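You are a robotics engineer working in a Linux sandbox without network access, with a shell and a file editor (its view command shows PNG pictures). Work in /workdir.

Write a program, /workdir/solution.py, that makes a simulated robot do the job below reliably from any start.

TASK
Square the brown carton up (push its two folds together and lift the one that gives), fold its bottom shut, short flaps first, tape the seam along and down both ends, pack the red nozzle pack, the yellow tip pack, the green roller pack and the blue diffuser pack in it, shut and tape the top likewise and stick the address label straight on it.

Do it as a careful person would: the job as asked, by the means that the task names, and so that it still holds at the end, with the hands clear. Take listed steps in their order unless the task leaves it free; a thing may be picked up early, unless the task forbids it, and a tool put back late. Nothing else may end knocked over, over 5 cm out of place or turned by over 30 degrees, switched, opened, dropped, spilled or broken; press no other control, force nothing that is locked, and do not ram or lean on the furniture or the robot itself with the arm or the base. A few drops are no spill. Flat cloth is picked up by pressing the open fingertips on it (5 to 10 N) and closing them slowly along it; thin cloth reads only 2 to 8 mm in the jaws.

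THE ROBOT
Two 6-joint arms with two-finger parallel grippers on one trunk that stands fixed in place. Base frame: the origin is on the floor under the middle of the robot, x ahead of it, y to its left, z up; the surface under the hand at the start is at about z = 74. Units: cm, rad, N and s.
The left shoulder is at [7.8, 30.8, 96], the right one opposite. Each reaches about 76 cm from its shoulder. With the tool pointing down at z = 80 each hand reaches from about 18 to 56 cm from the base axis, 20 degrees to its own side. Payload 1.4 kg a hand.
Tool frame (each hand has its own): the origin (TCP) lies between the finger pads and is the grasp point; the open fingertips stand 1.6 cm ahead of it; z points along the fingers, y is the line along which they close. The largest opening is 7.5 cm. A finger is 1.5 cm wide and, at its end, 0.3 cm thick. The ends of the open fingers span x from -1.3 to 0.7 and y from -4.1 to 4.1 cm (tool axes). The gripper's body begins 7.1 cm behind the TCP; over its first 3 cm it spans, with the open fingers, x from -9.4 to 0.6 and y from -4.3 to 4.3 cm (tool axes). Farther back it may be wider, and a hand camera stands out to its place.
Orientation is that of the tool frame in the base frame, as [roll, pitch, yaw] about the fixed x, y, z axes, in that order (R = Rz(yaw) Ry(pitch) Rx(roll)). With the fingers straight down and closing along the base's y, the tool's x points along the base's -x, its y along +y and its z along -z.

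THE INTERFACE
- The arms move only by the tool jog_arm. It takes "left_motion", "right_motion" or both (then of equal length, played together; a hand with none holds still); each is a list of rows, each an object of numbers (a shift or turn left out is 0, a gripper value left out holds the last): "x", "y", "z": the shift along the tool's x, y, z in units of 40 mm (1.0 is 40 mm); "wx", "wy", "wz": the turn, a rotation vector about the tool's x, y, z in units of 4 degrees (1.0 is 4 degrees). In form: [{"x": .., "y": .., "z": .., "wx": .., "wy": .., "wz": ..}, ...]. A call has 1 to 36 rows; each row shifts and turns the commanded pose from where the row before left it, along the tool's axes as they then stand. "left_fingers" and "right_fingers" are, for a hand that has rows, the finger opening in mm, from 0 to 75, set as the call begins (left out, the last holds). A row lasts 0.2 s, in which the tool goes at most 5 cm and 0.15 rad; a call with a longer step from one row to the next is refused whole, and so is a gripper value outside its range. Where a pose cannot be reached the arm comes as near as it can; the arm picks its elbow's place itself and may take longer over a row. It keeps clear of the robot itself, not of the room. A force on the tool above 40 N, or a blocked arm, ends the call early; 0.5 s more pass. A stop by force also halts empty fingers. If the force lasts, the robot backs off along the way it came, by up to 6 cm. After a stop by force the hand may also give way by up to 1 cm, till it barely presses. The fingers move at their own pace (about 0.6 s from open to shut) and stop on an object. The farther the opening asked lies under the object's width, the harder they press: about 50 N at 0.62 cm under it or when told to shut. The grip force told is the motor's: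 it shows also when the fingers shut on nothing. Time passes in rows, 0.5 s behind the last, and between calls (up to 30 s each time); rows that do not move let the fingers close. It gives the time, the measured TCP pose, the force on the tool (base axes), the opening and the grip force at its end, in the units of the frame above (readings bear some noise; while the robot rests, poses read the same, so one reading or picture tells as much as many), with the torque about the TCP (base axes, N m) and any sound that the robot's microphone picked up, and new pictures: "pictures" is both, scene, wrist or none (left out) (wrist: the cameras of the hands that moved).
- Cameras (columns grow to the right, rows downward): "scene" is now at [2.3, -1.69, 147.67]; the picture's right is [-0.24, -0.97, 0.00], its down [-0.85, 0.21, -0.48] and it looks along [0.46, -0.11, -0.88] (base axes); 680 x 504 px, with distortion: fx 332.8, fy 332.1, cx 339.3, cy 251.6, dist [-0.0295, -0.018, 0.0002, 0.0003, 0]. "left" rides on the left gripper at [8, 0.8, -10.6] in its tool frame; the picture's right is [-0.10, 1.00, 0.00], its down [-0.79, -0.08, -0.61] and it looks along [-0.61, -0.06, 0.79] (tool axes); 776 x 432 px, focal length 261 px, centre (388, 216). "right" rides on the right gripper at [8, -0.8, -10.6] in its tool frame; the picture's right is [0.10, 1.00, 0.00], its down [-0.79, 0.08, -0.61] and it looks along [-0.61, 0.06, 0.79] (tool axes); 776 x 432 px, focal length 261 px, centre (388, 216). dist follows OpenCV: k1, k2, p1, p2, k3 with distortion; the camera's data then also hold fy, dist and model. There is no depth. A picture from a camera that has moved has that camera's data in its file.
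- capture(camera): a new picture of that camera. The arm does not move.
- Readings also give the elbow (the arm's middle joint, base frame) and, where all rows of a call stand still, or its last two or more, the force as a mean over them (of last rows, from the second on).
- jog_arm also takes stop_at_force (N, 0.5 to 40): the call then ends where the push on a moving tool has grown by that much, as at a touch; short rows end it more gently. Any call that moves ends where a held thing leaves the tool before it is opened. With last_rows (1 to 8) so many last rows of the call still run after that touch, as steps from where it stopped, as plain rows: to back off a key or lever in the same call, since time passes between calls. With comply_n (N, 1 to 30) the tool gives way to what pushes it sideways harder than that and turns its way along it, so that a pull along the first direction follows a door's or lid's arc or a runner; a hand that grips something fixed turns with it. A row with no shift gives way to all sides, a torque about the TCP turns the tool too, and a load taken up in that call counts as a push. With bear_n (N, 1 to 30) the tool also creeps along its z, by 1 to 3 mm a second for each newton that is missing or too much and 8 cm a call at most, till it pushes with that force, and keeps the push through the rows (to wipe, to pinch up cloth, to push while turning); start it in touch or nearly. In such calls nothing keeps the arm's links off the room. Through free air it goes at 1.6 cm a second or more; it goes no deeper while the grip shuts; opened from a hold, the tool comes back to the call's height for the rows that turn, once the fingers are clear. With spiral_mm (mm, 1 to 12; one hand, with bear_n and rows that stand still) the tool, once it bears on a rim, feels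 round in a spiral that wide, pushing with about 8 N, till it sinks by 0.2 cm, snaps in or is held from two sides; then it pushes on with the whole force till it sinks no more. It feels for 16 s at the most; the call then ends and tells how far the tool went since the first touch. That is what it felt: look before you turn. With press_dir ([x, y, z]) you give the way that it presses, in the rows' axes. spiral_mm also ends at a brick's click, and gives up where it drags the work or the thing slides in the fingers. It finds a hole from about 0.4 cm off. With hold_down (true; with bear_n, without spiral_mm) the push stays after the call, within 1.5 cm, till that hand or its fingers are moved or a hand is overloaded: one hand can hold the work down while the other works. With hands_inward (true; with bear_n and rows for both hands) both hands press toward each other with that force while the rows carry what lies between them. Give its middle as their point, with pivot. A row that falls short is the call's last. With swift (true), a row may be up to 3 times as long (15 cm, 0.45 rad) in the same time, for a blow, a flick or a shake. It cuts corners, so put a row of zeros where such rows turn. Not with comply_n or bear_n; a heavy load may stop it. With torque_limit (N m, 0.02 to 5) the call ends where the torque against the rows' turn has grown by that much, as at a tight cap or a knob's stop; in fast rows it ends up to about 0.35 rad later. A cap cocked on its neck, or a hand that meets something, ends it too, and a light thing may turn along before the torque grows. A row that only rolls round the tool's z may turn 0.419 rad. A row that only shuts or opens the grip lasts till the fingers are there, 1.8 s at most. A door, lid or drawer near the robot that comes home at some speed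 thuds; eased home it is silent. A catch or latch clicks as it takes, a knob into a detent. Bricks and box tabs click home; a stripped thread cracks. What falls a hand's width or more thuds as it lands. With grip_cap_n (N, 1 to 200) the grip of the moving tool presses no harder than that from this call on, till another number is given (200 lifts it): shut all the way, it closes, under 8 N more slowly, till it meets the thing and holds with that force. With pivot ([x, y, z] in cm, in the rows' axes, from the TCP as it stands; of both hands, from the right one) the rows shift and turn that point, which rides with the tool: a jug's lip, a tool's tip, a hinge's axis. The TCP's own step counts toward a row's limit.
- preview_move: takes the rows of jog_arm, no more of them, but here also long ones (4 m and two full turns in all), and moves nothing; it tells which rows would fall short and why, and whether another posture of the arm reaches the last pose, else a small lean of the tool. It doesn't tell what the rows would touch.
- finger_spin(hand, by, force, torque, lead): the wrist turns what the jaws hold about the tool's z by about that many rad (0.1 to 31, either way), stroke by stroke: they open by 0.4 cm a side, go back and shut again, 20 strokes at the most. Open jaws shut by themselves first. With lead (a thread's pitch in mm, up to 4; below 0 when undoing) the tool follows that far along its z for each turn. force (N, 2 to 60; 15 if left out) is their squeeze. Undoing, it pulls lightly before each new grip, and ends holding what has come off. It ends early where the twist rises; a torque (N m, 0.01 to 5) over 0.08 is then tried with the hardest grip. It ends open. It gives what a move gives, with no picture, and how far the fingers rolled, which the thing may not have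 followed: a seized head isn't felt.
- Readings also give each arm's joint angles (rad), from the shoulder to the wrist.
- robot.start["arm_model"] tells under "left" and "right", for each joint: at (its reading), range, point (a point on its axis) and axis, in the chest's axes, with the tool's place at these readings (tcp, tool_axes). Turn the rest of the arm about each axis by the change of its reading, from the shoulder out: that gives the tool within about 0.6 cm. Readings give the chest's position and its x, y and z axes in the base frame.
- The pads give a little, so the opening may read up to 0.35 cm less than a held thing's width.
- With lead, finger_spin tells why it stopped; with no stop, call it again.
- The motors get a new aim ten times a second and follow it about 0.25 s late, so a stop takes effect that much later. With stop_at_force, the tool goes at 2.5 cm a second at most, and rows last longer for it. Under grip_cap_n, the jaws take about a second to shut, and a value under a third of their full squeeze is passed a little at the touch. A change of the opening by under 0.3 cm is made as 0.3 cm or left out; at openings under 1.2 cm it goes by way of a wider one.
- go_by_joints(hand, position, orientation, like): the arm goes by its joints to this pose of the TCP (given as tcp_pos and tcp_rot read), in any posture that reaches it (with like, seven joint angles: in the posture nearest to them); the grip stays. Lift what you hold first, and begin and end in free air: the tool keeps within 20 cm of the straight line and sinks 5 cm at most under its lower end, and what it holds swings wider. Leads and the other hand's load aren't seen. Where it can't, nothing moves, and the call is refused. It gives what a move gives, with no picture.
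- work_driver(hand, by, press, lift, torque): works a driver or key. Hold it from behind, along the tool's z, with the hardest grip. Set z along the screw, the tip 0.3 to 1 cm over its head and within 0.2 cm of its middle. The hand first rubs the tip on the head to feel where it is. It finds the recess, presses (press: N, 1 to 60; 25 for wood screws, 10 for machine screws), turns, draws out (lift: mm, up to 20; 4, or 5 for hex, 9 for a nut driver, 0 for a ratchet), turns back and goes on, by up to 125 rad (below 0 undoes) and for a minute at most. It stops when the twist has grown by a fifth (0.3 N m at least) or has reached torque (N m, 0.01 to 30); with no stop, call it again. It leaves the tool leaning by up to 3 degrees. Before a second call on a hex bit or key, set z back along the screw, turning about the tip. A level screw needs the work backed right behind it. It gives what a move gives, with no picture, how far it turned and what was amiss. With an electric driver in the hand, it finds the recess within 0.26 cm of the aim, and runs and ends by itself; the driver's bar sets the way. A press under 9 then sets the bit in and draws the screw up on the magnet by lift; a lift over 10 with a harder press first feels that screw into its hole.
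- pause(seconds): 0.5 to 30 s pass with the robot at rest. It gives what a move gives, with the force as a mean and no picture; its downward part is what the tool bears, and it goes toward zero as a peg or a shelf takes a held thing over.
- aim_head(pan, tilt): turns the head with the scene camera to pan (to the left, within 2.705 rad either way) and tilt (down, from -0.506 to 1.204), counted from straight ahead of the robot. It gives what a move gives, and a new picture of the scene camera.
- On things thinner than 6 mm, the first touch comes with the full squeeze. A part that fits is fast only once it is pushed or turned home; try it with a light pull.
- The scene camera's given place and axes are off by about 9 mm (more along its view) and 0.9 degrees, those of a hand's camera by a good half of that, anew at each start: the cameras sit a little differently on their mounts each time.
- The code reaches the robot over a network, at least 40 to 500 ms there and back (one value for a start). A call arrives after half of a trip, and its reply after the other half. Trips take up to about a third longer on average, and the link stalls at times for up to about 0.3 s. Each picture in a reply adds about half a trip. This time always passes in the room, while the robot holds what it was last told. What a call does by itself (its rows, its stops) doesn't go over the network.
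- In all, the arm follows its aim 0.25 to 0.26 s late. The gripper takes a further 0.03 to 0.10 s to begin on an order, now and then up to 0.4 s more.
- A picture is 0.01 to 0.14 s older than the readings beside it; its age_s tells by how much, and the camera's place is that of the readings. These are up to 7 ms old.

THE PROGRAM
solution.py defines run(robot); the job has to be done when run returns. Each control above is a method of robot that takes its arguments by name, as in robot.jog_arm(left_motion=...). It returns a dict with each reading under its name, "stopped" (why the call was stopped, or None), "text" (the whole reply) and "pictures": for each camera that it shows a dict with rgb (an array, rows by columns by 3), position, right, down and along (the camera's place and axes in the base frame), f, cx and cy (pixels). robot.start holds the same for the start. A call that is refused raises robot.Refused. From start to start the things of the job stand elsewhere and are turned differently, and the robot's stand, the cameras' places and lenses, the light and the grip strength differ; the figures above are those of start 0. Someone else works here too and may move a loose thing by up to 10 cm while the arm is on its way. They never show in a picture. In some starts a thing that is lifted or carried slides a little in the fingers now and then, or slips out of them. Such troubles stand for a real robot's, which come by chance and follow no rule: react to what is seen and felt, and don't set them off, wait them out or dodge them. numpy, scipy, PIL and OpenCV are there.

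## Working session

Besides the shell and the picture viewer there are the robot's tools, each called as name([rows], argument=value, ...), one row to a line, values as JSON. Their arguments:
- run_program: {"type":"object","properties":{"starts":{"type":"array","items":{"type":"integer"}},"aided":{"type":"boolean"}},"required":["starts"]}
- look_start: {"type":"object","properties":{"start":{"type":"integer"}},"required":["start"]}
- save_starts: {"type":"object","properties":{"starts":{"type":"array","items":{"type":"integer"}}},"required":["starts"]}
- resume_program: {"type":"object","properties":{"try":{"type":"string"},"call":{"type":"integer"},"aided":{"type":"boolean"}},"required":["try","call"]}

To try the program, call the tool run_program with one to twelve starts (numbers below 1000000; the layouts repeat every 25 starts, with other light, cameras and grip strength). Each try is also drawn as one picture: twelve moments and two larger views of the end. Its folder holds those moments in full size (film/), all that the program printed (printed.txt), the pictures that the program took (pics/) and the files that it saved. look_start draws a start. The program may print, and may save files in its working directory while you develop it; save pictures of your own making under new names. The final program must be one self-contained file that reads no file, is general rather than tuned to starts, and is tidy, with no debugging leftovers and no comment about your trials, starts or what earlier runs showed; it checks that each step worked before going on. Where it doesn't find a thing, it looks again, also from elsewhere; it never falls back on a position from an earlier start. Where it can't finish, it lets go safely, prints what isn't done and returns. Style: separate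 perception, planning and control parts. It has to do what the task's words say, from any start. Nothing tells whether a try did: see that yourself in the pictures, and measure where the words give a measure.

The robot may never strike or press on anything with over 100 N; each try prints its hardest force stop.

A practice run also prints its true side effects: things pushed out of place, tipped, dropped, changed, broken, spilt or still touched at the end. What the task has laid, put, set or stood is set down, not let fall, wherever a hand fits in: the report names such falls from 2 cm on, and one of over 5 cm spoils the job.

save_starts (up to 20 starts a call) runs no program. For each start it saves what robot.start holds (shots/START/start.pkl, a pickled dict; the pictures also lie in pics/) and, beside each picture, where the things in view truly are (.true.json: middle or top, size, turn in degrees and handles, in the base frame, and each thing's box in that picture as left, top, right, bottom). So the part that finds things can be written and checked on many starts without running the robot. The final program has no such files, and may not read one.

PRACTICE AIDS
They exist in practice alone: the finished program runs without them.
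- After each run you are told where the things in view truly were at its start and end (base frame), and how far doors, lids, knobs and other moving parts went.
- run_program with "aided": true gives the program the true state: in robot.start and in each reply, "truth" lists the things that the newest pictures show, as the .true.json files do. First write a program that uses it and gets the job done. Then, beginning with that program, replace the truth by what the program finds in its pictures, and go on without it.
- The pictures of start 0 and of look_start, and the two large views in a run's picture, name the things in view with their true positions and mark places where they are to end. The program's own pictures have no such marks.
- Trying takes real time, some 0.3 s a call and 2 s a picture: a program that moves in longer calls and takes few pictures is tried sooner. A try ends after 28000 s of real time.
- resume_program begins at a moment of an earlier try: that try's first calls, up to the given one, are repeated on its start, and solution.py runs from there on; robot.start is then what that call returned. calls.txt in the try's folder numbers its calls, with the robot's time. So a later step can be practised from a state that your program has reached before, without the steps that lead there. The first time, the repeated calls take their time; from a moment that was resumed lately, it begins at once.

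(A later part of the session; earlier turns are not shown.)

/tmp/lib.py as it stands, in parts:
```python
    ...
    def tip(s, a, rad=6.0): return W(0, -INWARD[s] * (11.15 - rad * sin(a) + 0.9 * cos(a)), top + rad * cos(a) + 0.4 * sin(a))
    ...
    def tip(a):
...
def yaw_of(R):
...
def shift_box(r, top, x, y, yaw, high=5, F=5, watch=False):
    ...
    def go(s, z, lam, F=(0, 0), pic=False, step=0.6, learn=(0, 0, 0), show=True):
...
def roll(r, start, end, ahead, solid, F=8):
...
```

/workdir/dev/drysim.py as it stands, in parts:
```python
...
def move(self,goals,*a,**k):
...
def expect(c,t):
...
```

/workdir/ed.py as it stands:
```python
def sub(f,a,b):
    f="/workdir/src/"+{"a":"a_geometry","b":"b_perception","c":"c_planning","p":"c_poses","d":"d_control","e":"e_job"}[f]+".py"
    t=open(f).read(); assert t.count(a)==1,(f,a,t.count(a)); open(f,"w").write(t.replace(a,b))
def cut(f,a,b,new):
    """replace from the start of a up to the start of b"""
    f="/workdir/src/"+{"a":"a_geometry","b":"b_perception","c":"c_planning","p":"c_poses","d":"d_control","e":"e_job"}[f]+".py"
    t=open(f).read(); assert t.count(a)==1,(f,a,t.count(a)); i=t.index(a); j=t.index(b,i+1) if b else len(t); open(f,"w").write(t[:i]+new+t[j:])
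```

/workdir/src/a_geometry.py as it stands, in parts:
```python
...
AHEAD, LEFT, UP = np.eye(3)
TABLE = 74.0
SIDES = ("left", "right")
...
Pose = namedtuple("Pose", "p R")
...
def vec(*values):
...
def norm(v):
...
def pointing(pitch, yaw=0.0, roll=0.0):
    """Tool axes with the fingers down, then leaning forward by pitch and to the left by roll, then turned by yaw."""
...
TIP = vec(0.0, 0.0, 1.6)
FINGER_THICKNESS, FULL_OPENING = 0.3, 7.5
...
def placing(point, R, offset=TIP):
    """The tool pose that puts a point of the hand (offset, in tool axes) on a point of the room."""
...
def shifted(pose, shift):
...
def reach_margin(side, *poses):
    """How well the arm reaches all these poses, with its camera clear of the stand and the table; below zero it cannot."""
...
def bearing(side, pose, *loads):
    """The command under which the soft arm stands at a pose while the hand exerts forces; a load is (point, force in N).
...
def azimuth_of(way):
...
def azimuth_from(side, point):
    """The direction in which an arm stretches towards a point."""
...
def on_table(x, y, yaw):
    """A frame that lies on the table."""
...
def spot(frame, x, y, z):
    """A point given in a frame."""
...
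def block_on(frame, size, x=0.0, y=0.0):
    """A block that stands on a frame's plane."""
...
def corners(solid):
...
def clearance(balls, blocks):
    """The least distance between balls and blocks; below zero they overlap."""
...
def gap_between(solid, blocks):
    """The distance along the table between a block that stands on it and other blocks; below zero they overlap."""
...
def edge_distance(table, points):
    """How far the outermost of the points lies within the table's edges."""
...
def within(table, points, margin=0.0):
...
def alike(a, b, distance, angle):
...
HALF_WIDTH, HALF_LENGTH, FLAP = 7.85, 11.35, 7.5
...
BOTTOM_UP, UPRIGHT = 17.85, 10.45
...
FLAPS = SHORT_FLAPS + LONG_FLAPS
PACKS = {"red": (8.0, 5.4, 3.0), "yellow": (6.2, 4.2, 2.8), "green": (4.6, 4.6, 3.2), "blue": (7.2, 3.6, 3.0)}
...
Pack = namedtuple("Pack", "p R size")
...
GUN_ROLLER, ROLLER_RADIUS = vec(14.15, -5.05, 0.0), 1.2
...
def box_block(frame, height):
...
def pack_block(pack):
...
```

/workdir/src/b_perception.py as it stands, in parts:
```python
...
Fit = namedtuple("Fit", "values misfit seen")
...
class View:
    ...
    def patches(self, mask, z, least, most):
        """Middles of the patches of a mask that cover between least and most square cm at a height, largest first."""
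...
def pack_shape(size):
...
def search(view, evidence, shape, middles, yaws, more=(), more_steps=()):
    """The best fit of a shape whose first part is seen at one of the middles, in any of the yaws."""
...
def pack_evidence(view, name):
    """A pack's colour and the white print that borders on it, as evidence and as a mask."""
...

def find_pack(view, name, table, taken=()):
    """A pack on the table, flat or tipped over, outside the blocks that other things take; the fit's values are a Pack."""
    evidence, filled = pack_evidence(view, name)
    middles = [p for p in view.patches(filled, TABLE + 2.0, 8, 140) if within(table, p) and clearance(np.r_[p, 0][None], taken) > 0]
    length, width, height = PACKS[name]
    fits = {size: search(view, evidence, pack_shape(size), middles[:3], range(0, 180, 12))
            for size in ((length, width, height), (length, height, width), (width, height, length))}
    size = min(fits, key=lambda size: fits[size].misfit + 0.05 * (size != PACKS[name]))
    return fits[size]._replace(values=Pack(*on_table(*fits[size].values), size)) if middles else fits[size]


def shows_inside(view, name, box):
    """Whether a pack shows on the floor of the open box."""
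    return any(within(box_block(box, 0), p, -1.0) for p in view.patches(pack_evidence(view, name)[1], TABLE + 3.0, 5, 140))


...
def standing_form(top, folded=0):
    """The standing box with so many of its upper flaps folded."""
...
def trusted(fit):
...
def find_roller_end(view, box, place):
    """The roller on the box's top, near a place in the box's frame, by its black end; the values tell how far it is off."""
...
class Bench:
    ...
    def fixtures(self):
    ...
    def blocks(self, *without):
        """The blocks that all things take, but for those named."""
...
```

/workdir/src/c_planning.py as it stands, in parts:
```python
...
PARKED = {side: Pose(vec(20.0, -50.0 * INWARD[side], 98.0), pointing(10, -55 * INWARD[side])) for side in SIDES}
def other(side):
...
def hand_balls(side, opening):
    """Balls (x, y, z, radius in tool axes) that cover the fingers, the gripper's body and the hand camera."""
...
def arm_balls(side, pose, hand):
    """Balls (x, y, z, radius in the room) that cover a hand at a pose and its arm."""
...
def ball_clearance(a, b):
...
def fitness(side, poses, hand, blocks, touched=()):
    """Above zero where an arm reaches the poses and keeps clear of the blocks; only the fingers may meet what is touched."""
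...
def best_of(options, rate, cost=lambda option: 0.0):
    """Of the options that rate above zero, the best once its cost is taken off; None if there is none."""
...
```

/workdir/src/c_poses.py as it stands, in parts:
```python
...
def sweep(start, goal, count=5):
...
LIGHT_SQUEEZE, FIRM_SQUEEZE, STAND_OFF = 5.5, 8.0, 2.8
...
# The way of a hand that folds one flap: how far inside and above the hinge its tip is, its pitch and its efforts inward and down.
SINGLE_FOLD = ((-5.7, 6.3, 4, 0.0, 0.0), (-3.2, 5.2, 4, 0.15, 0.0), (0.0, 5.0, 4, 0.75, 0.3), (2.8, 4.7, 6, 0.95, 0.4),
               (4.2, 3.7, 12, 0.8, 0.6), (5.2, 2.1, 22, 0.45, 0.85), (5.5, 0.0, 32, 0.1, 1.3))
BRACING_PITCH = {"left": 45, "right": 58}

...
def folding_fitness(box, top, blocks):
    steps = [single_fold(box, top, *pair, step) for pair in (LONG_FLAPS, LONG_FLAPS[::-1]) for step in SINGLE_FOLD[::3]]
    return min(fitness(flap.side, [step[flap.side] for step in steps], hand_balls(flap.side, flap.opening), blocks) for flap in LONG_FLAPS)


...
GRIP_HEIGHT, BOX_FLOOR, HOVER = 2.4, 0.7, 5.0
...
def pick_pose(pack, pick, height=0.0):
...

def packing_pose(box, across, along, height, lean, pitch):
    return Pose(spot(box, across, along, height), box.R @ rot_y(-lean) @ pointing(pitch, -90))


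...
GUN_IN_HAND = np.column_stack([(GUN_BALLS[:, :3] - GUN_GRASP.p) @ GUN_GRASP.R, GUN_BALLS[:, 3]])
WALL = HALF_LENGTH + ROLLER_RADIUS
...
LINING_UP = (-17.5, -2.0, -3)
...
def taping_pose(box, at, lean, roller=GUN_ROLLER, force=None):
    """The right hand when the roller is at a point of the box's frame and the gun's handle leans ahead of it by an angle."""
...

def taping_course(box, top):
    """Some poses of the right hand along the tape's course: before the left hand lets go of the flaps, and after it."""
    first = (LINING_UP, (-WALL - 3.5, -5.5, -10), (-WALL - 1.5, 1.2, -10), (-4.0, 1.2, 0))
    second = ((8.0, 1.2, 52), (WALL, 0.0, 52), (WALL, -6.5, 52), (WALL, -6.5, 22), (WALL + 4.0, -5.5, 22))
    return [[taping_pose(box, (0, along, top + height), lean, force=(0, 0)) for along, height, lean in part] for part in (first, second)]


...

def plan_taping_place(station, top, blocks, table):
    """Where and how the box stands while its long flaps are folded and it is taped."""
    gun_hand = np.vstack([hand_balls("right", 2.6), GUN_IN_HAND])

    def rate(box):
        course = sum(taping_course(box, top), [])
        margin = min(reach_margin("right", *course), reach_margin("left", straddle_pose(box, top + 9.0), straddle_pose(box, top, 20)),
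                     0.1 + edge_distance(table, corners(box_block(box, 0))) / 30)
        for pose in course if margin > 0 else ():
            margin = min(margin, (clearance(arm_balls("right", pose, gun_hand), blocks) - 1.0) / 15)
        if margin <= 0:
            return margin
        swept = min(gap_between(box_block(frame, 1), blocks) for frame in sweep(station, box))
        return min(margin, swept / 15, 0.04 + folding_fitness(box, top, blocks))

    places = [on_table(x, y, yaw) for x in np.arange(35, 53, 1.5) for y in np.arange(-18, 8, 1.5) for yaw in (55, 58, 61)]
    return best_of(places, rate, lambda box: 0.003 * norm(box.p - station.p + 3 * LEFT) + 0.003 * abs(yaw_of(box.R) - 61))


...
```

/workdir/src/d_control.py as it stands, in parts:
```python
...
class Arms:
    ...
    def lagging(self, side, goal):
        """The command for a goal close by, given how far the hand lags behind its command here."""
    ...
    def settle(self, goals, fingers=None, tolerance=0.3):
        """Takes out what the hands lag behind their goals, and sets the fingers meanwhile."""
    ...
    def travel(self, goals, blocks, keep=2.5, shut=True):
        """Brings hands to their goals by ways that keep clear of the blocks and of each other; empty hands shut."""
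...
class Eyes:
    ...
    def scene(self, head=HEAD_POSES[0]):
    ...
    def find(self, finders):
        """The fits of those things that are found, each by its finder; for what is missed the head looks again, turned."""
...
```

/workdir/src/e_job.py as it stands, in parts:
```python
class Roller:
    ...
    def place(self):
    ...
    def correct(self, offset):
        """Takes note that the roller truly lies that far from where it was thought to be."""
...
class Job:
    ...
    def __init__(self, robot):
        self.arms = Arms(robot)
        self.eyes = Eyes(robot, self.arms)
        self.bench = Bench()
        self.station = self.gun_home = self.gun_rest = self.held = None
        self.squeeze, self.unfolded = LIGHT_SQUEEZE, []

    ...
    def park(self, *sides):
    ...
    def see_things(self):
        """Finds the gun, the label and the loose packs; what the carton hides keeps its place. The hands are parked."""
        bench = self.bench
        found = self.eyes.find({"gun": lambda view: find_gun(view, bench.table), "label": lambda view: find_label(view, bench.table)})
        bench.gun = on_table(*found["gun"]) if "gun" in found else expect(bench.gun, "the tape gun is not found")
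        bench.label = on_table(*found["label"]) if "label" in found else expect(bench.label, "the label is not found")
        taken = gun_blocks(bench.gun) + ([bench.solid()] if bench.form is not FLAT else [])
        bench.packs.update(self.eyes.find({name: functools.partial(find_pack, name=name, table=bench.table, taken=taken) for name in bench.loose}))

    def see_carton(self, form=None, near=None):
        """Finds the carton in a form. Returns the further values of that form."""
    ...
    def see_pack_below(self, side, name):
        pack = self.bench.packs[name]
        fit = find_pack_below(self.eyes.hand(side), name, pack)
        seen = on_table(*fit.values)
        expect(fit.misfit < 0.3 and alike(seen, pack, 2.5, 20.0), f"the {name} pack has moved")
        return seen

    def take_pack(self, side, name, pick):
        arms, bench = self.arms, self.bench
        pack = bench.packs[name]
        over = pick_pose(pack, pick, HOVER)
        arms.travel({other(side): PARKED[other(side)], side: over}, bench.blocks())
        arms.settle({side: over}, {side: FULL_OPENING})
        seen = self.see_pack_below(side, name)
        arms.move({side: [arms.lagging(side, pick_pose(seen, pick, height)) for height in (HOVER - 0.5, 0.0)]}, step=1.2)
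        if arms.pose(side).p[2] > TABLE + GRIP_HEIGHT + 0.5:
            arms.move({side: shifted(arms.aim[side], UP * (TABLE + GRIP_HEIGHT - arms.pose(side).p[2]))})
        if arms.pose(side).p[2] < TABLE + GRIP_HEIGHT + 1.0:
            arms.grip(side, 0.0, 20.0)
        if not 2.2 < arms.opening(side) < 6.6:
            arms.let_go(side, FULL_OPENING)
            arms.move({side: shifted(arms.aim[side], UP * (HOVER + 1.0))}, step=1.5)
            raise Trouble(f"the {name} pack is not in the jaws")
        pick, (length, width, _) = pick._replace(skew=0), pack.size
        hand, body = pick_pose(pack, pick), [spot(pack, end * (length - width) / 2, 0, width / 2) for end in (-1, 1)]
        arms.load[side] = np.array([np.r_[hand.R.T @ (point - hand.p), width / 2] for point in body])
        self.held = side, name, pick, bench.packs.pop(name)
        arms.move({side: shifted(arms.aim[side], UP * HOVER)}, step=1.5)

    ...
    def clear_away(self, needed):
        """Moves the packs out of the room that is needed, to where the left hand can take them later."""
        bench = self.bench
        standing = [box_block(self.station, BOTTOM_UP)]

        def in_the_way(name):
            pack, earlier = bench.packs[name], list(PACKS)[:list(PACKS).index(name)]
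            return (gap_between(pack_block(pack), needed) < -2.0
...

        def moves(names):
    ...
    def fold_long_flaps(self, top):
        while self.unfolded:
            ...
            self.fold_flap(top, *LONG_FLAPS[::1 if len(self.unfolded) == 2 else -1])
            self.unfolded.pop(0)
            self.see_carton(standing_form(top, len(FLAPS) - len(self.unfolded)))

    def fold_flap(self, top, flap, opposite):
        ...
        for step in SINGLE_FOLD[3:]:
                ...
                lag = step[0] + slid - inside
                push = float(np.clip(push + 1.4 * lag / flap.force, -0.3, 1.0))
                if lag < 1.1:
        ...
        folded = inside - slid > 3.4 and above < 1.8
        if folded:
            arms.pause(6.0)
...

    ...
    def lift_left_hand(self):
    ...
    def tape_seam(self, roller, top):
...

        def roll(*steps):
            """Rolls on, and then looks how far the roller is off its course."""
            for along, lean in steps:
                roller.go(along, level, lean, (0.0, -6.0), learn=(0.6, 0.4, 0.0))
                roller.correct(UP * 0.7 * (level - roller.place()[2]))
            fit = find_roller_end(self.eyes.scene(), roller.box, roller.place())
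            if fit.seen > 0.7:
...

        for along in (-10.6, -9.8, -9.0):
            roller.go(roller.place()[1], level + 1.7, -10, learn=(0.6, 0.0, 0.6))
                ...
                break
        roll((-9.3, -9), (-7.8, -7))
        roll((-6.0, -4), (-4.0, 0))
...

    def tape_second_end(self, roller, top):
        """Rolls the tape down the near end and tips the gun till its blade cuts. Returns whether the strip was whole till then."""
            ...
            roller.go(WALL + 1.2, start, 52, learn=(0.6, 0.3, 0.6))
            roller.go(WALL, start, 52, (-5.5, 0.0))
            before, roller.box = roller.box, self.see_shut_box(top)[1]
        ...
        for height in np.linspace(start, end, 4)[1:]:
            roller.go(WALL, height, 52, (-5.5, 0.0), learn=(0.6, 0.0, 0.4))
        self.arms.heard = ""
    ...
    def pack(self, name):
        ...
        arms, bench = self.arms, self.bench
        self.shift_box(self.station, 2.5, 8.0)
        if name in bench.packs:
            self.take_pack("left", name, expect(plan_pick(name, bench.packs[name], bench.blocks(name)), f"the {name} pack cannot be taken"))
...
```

View /workdir/v/m.png

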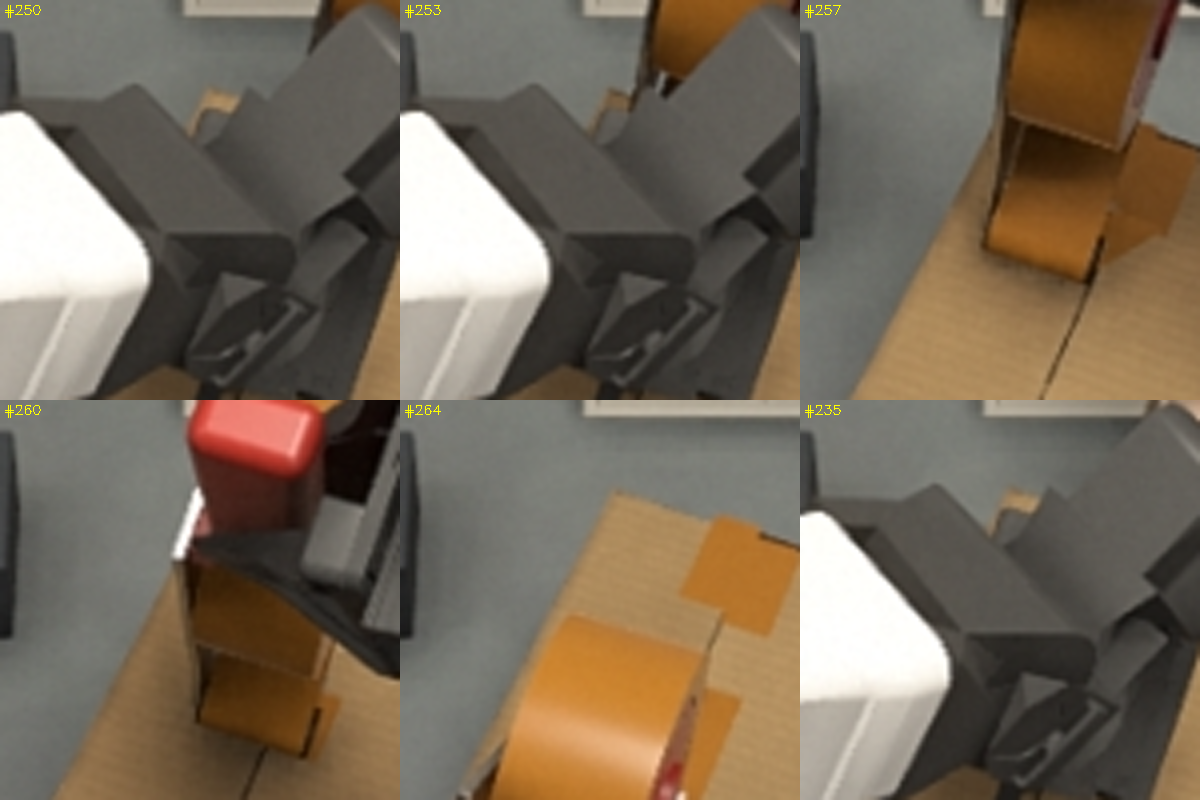

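```bash
cd /workdir && cat > /tmp/e1.py <<'EOF'
from ed import sub,cut
# roller looks only when the left hand is away
cut('e','''        def roll(*steps):
            """Rolls on, and then looks''','''        for along in (-10.6, -9.8, -9.0):''','''        def roll(*steps):
            for along, lean in steps:
                roller.go(along, level, lean, (0.0, -6.0), learn=(0.6, 0.4, 0.0))
                roller.correct(UP * 0.7 * (level - roller.place()[2]))

''')
cut('e','''        roll((-9.3, -9), (-7.8, -7))''','''    def tape_second_end''','''        roll((-9.3, -9), (-7.8, -7), (-6.0, -4), (-4.0, 0))
        self.lift_left_hand()
        arms.travel({"left": Pose(vec(42.0, 38.0, 98.0), pointing(55, -70))}, bench.blocks())
        for steps in (((-2.0, 7),), ((0.0, 15), (1.8, 24)), ((4.0, 35), (6.0, 44)), ((7.5, 52),)):
            fit = find_roller_end(self.eyes.scene(), roller.box, roller.place())
            if fit.seen > 0.7:
                roller.correct(fit.values * (0.8, 0.6, 0.0))
            roll(*steps)
        pose = expect(plan_hold_down(roller.box, top, roller.roller, bench.fixtures()), "the box cannot be held down")
        arms.travel({"left": shifted(pose, UP * 3.0)}, blocks, keep=2.0)
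        for force in (6.0, 11.0, 16.0):
            arms.move({"left": bearing("left", pose, (spot(pose, *TIP), -UP * force))})
        for along in (9.0, 10.3):
            roller.go(along, level, 52, (0.0, -6.0), learn=(0.6, 0.4, 0.0))

''')
sub('e','roller.go(WALL, start, 52, (-5.5, 0.0))','roller.go(WALL, start, 52, (-5.0, 0.0))')
sub('e','roller.go(WALL, height, 52, (-5.5, 0.0), learn','roller.go(WALL, height, 52, (-5.0, 0.0), learn')
cut('p','def taping_course(box, top):','def plan_taping_place','''def taping_course(box, top, roller=GUN_ROLLER):
    """Some poses of the right hand along the tape's course: before the left hand lets go of the flaps, and at the second end."""
    first = (LINING_UP, (-WALL - 3.5, -5.5, -10), (-WALL - 1.5, 1.2, -10), (-4.0, 1.2, 0))
    second = ((8.0, 1.2, 52), (WALL + 1.5, 2.0, 52), (WALL, -5.5, 52), (WALL, -5.5, 20), (WALL + 4.0, -5.0, 20))
    return [[taping_pose(box, (0, along, top + height), lean, roller, (0, 0)) for along, height, lean in part] for part in (first, second)]


def hold_down_pose(box, top, along, pitch, azimuth):
    """The shut left hand on the seam; off the seam or far from the roller, it would let the box spin or tip."""
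    return placing(spot(box, 0.0, along, top), pointing(pitch, azimuth))


def hold_down_fitness(pose, course, blocks):
    """Above zero where the left hand reaches a pose and keeps clear of the right arm and the gun on their course."""
    margin = fitness("left", [pose, shifted(pose, UP * 3)], hand_balls("left", 0.0), blocks)
    left = arm_balls("left", pose, hand_balls("left", 0.0))
    for right in course if margin > 0 else ():
        gun = np.column_stack([right.p + GUN_IN_HAND[:, :3] @ right.R.T, GUN_IN_HAND[:, 3]])
        margin = min(margin, (ball_clearance(left, arm_balls("right", right, hand_balls("right", 2.6))) - 1.0) / 40, 0.06 + ball_clearance(gun, left) / 30)
    return margin


def plan_hold_down(box, top, roller, blocks):
    course = taping_course(box, top, roller)[1]
    choices = itertools.product((0.0, -1.5, -3.0, -4.5, -6.0), (40, 50, 58), range(-120, -45, 10))
    choice = best_of(choices, lambda choice: hold_down_fitness(hold_down_pose(box, top, *choice), course, blocks),
                     lambda choice: 0.0008 * choice[1] - 0.006 * choice[0])
    return choice and hold_down_pose(box, top, *choice)


''')
sub('p','''        swept = min(gap_between(box_block(frame, 1), blocks) for frame in sweep(station, box))
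        return min(margin, swept / 15, 0.04 + folding_fitness(box, top, blocks))
''','''        swept = min(gap_between(box_block(frame, 1), blocks) for frame in sweep(station, box))
        held = max(hold_down_fitness(hold_down_pose(box, top, -2.0, 58, azimuth), course[-5:], blocks) for azimuth in (-110, -95))
        return min(margin, swept / 15, held, 0.04 + folding_fitness(box, top, blocks))
''')
sub('p','norm(box.p - station.p + 3 * LEFT) + 0.003 * abs(yaw_of(box.R) - 61))','norm(box.p - station.p + 5 * LEFT) + 0.003 * abs(yaw_of(box.R) - 61))')
# long flaps
cut('p','SINGLE_FOLD = (','BRACING_PITCH','''SINGLE_FOLD = ((-5.7, 6.3, 4, 0.0, 0.0), (-3.2, 4.8, 4, 0.15, 0.0), (0.0, 4.5, 4, 0.7, 0.3), (1.7, 4.1, 5, 0.7, 0.45), (3.3, 3.7, 8, 0.7, 0.6),
               (4.3, 2.9, 14, 0.55, 0.8), (5.0, 1.6, 22, 0.35, 0.95), (5.3, 0.0, 32, 0.1, 1.3))
''')
sub('p','for step in SINGLE_FOLD[::3]]','for step in SINGLE_FOLD[:1] + SINGLE_FOLD[1::3]]')
cut('e','''                push = float(np.clip(push + 1.4 * lag / flap.force, -0.3, 1.0))''','''        if folded:''','''                push = float(np.clip(push + 1.3 * lag / flap.force, -0.7, 1.0))
                if lag < 1.1:
                    break
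            push *= 0.7
        folded = 3.4 < inside - slid < FLAP and -1.5 < above < 2.6
''')
sub('e','''            self.unfolded.pop(0)
            self.see_carton(standing_form(top, len(FLAPS) - len(self.unfolded)))
''','''            number = len(FLAPS) - len(self.unfolded)
            expect(self.see_carton(standing_form(top, number + 1))[number] > 28.0, "a long flap has sprung back")
            self.unfolded.pop(0)
''')
# tipped packs
cut('b','def find_pack(view','def shows_inside','''def find_pack(view, name, table, taken=(), fallen=False):
    """A pack on the table, outside the blocks that other things take; the fit's values are a Pack. One that has fallen may
    stand on a side, and then fits less well, since its print is in the shade."""
    evidence, filled = pack_evidence(view, name)
    middles = [p for p in view.patches(filled, TABLE + 2.0, 8, 140) if within(table, p) and clearance(np.r_[p, 0][None], taken) > 0]
    length, width, height = flat = PACKS[name]
    sizes = (flat, (length, height, width), (width, height, length)) if fallen else (flat,)
    fits = {size: search(view, evidence, pack_shape(size), middles[:3], range(0, 180, 12)) for size in sizes}
    size = min(fits, key=lambda size: fits[size].misfit + 0.05 * (size != flat))
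    values, misfit, seen = fits[size]
    return Fit(Pack(*on_table(*values), size), misfit / (1 if size == flat else 3), seen) if middles else fits[size]


''')
sub('e','''        bench.packs.update(self.eyes.find({name: functools.partial(find_pack, name=name, table=bench.table, taken=taken) for name in bench.loose}))
''','''        bench.packs.update(self.eyes.find({name: functools.partial(find_pack, name=name, table=bench.table, taken=taken, fallen=name in self.fallen)
                                           for name in bench.loose}))
''')
sub('e','self.squeeze, self.unfolded = LIGHT_SQUEEZE, []','self.squeeze, self.unfolded, self.fallen = LIGHT_SQUEEZE, [], []')
sub('e','''                self.gun_rest = self.held = None
''','''                self.fallen += [self.held[1]] if self.held else []
                self.gun_rest = self.held = None
''')
cut('e','''        expect(fit.misfit < 0.3 and alike(seen, pack, 2.5, 20.0)''','''        if arms.pose(side).p[2] > TABLE + GRIP_HEIGHT + 0.5''','''        if trusted(fit) and not alike(seen, pack, 2.5, 20.0):
            self.bench.packs[name] = Pack(*seen, pack.size)
        expect(fit.misfit < 0.3 and alike(seen, pack, 2.5, 20.0), f"the {name} pack has moved")
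        return seen

    def lay_packs_flat(self):
        """Tips over the packs that have landed on end."""
        bench = self.bench
        for name in [name for name, pack in bench.packs.items() if pack.size[2] > 5.0]:
            plan = plan_tipping(bench.packs[name], bench.blocks(name), bench.table)
            if plan:
                side, (start, end) = plan
                self.arms.travel({other(side): PARKED[other(side)], side: start}, bench.blocks(), keep=1.5)
                self.arms.settle({side: start})
                self.arms.move({side: [self.arms.lagging(side, pose) for pose in (end, shifted(end, UP * 4.0))]}, step=0.6)
                self.park()
                self.see_things()

    def take_pack(self, side, name, pick):
        arms, bench = self.arms, self.bench
        pack = bench.packs[name]
        hover = HOVER + pack.size[2] - PACKS[name][2]
        over = pick_pose(pack, pick, hover)
        arms.travel({other(side): PARKED[other(side)], side: over}, bench.blocks())
        arms.settle({side: over}, {side: FULL_OPENING})
        seen = self.see_pack_below(side, name)
        arms.move({side: [arms.lagging(side, pick_pose(seen, pick, height)) for height in (hover - 0.5, 0.0)]}, step=1.2)
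''')
sub('e','''        standing = [box_block(self.station, BOTTOM_UP)]

        def in_the_way''','''        standing = [box_block(self.station, BOTTOM_UP)]
        self.lay_packs_flat()

        def in_the_way''')
sub('e','''        self.shift_box(self.station, 2.5, 8.0)
        if name in bench.packs:''','''        self.lay_packs_flat()
        self.shift_box(self.station, 2.5, 8.0)
        if name in bench.packs:''')
sub('p','def packing_pose(box','''def plan_tipping(pack, blocks, table):
    """A hand, and its poses before and after it pushes the top of a standing pack over; or None."""
    length, width, height = pack.size

    def way(side, sign, turn, pitch):
        axes = pointing(pitch, azimuth_from(side, pack.p) + turn)
        return [placing(spot(pack, 0, sign * across, height - 1.4), axes) for across in (-width / 2 - 4.0, width / 2 + 2.5)]

    def rate(choice):
        side, (start, end) = choice[0], way(*choice)
        lying = block_on(pack, (length, height, width), y=choice[1] * (width + height) / 2)
        return min(fitness(side, [start], hand_balls(side, 0.0), [*blocks, pack_block(pack)]), fitness(side, [end], hand_balls(side, 0.0), blocks),
                   gap_between(lying, blocks) / 30 + 0.01, edge_distance(table, corners(lying)) / 30)

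    choice = best_of(itertools.product(SIDES, (-1, 1), (0, -40, 40), (10, 25, 40)), rate, lambda choice: 0.001 * choice[3])
    return choice and (choice[0], way(*choice))


def packing_pose(box''')
EOF
PYTHONPATH=/workdir python3 /tmp/e1.py && python3 dev/names.py u; cat mkdev.py | head -40; cat > dev/t_hold.py <<'EOF'
from lib import *
for top in (BOTTOM_UP,UPRIGHT):
  for b in ((46.4,-7.4,60),(44.4,-6.6,58),(44.5,-9,62),(40,-8,66),(48,-9,55),(49,-7,53),(41,-8,57)):
    box=on_table(*b); t=time.time(); p=plan_hold_down(box,top,GUN_ROLLER,[]); t=time.time()-t
    if not p: print(top,b,None); continue
    course=taping_course(box,top)[1]
    L=arm_balls("left",p,hand_balls("left",0.0))
    cl=[ball_clearance(L,arm_balls("right",q,hand_balls('right',2.6))) for q in course]
    g=[ball_clearance(np.column_stack([q.p + GUN_IN_HAND[:, :3] @ q.R.T, GUN_IN_HAND[:, 3]]),L) for q in course]
    lag=norm(bearing('left',p,(spot(p,*TIP),-UP*10)).p-p.p)
    print(top,b,(box.R.T@(spot(p,*TIP)-box.p)).round(1),'pitch %.0f az %.0f'%(math.degrees(math.acos(-p.R[2,2])),azimuth_of(p.R[:,2])),'arm %.1f gun %.1f'%(min(cl),min(g)),'%.2f'%reach_margin('left',p),'Fmax %.0f'%(100/lag),'%.1fs'%t)
EOF
cd dev; python3 t_hold.py
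```

```text
unused ['true_box']
#!/usr/bin/env python3
# mkdev.py [stop_after] [run step|cNN|nNN] [extras]
import sys,glob,pickle,base64,subprocess
subprocess.run(['sh','/workdir/mk.sh','dev/wrap.py']+sys.argv[4:])
t=open('/workdir/solution.py').read()
if len(sys.argv)>1 and sys.argv[1]!='-': t=t.replace('STOP_AFTER = None','STOP_AFTER = '+sys.argv[1])
if len(sys.argv)>3 and sys.argv[2]!='-':
    d=glob.glob(f'/workdir/runs/{sys.argv[2]}*')[0]; S=pickle.load(open(d+'/states.pkl','rb')); key=sys.argv[3]
    if key[0]=='n':
        n=int(key[1:]); L={e[0]:e for e in pickle.load(open(d+'/log.pkl','rb'))}
        s=list(max((s for s in S.values() if s[1]<=n),key=lambda s:s[1])); s[1]=n
        k=max(k for k in L if k<=n and 'left_tcp_pos' in L[k][3]); s[3]={a:b for a,b in L[k][3].items() if a!='truth'}
        aim=L[min(n+1,max(L))][4]
        s[2][1]['arms'][1]['aim']=('@dict',{h:('@nt','Pose',[('@np',v.tolist(),v.shape) for v in a]) for h,a in aim.items()})
        s[2][1]['eyes'][1]['head']=None
    else: s=S[int(key) if key.isdigit() else key]
    t=t.replace('RESUME = None','RESUME = '+repr(base64.b64encode(pickle.dumps(tuple(s),2)).decode())); print('resume',d,'call',s[1])
open('/workdir/solution.py','w').write(t); compile(t,'solution.py','exec')
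subprocess.run(['python3','/workdir/dev/names.py'])
17.85 (46.4, -7.4, 60) [ 0.  -3.  17.8] pitch 58 az -100 arm 5.0 gun 1.1 0.20 Fmax 14 0.1s
17.85 (44.4, -6.6, 58) [-0.  -3.  17.8] pitch 58 az -100 arm 4.6 gun 1.1 0.37 Fmax 15 0.1s
17.85 (44.5, -9, 62) [-0.  -4.5 17.8] pitch 58 az -90 arm 5.7 gun 1.7 0.44 Fmax 12 0.1s
17.85 (40, -8, 66) [-0.  -4.5 17.8] pitch 50 az -100 arm 7.5 gun 3.1 0.36 Fmax 15 0.1s
17.85 (48, -9, 55) [ 0.  -1.5 17.8] pitch 58 az -100 arm 3.5 gun -0.6 0.15 Fmax 14 0.1s
17.85 (49, -7, 53) [-0.  -1.5 17.8] pitch 58 az -100 arm 1.9 gun -0.7 0.13 Fmax 14 0.1s
17.85 (41, -8, 57) [-0.  -3.  17.8] pitch 58 az -110 arm 5.7 gun 2.2 0.27 Fmax 16 0.1s
10.45 (46.4, -7.4, 60) [ 0.  -4.5 10.5] pitch 58 az -100 arm 5.2 gun 2.3 0.23 Fmax 13 0.1s
10.45 (44.4, -6.6, 58) [-0.  -3.  10.5] pitch 58 az -110 arm 5.2 gun 2.0 0.20 Fmax 15 0.2s
10.45 (44.5, -9, 62) [-0.  -4.5 10.5] pitch 58 az -100 arm 6.7 gun 2.4 0.32 Fmax 13 0.1s
10.45 (40, -8, 66) [-0.  -4.5 10.5] pitch 40 az -100 arm 6.9 gun 3.0 0.35 Fmax 16 0.1s
10.45 (48, -9, 55) [-0.  -3.  10.5] pitch 58 az -100 arm 3.4 gun 0.6 0.18 Fmax 13 0.1s
10.45 (49, -7, 53) [-0.  -1.5 10.5] pitch 58 az -100 arm 2.3 gun -0.9 0.29 Fmax 14 0.1s
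10.45 (41, -8, 57) [-0.  -3.  10.5] pitch 58 az -110 arm 6.6 gun 2.1 0.43 Fmax 16 0.2s
```

```bash
cd /workdir && python3 dev/names.py u; wc -l src/*.py; cat dev/dry.sh; cat mk.sh
```

```text
unused ['true_box']
   308 src/a_geometry.py
   462 src/b_perception.py
   133 src/c_planning.py
   621 src/c_poses.py
   164 src/d_control.py
   803 src/e_job.py
  2491 total
cd /workdir/dev
(python3 drysim.py 0 1 2 3 4 5 6 7 8 9 10 11 12 > /tmp/d1.txt 2>&1 & python3 drysim.py 13 14 15 16 17 18 19 20 21 22 23 24 > /tmp/d2.txt 2>&1; wait)
cat /tmp/d1.txt /tmp/d2.txt | sed -E 's/ ((L|R)[rygb])\([^)]*\)/ \1/g; s/tow\([^)]*\)\([^)]*\)\([^)]*\)/tow/g; s/shift\([^)]*\)/S/g; s/ [0-9]+ calls [0-9]+ pics cpu [0-9]+//; s/(pull-.)[a-z]* drag\([^)]*\)/\1/g' | cut -c1-${1:-200}
cd /workdir; cat src/a_geometry.py src/b_perception.py src/c_planning.py src/c_poses.py src/d_control.py src/e_job.py "$@" > solution.py
```

```bash
cd /workdir && time sh dev/dry.sh 2>&1 | tail -60
```

```text
0 OK 1037s Ly Lr Lb Lg drag(45,-11,-3) carry[30. -6. 90.][ 0.6  -0.74 -0.31] S tow go:r -0.10 S roll roll S S tow S
1 OK 985s Lr Lg drag(44,-10,-3) carry[29. -6. 90.][ 0.54 -0.8  -0.28] S tow go:r -0.10 S roll roll S tow
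2 OK 985s Lr Lg Ly Lb drag(44,-5,-3) carry[29. -1. 90.][ 0.6  -0.74 -0.31] S S roll roll S S
3 OK 1020s Lb Ly Lg Lr drag(44,-11,-3) carry[29. -7. 90.][ 0.6  -0.74 -0.31] S tow S roll roll S tow S
4 OK 983s Lg Ly Rr drag(44,-11,-3) carry[29. -7. 90.][ 0.71 -0.61 -0.36] S S roll roll S S
5 OK 975s Ly Lg carry[28. -8. 90.][ 0.56 -0.77 -0.31] S tow S roll roll S tow
6 OK 1034s Ly Lr Lg Lb drag(45,-9,-3) carry[30. -5. 90.][ 0.56 -0.8  -0.22] S tow go:r -0.10 S roll roll S S tow S
7 OK 965s Ly Lb Lr drag(41,-9,-3) carry[26. -5. 90.][ 0.62 -0.68 -0.41] S S roll roll S
8 OK 1011s Ly Lb Lr drag(44,-10,-3) carry[29. -6. 90.][ 0.54 -0.8  -0.28] S tow go:r -0.10 S roll roll S tow S
9 OK 1066s Lr Ly pull-g Rg Lg drag(43,-12,-3) carry[28. -8. 90.][ 0.54 -0.8  -0.28] S tow go:r -0.10 S roll roll S S tow S
10 OK 993s Lr Lb Lg drag(44,-11,9) carry[ 28. -10.  90.][ 0.74 -0.6  -0.31] S tow S roll roll S tow
11 OK 988s Lg Lb Lr Ly drag(41,-9,-15) drag:r -0.04 carry[27. -1. 90.][ 0.56 -0.74 -0.36] S S roll roll S S
12 OK 989s Lr Lb drag(44,-10,-3) carry[29. -6. 90.][ 0.54 -0.8  -0.28] S tow go:r -0.10 S roll roll S tow S
13 OK 973s Ly Lr drag(44,-7,-3) carry[29. -3. 90.][ 0.6  -0.74 -0.31] S tow S roll roll S tow
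14 OK 1049s Lr Lb Ly Rg Lg drag(44,-11,-3) carry[29. -7. 90.][ 0.6  -0.74 -0.31] S tow S roll roll S tow S
15 OK 1004s Ly Lb Lg Lr drag(42,-13,9) carry[ 26. -12.  90.][ 0.74 -0.53 -0.41] S S roll roll S S S
16 OK 1046s Ly Lr Lb pull-g Lg drag(47,-7,-3) carry[32. -2. 90.][ 0.5  -0.85 -0.2 ] S tow go:r -0.08 S roll roll S tow S
17 OK 1030s Ry Ly pull-b Rb Lb drag(45,-11,-3) carry[30. -6. 90.][ 0.6  -0.74 -0.31] S tow go:r -0.10 S roll roll S tow
18 OK 1008s Lr Ly Lg drag(44,-6,-3) carry[29. -2. 90.][ 0.54 -0.8  -0.28] S tow go:r -0.10 S roll roll S tow S
19 OK 1043s Lg Ly Lr Rb Lb drag(44,-1,-3) carry[29.  3. 90.][ 0.56 -0.74 -0.37] S tow S roll roll S tow
20 OK 1000s Lr Lg Lb drag(44,-10,-3) carry[29. -6. 90.][ 0.54 -0.8  -0.28] S tow go:r -0.09 S roll roll S tow S
21 OK 1044s Lg Lr Lb pull-y Ry Ly drag(44,-11,-3) carry[29. -7. 90.][ 0.6  -0.74 -0.31] S tow S roll roll S tow S
22 OK 984s Lr Ly drag(44,-9,-3) carry[29. -5. 90.][ 0.6  -0.74 -0.31] S tow S roll roll S S tow
23 OK 1044s Lr Ly Lg Rb Lb drag(44,-11,-3) carry[29. -7. 90.][ 0.6  -0.74 -0.31] S tow S roll roll S tow S
24 OK 987s Lb Lr Lg drag(44,-5,-3) carry[29. -1. 90.][ 0.6  -0.74 -0.31] S tow S roll roll S S
real	7m31.126s
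user	14m36.132s
sys	0m0.177s
```

```bash
cd /workdir && ./mkdev.py - - && wc solution.py
```

```text
  2621  16797 138092 solution.py
```

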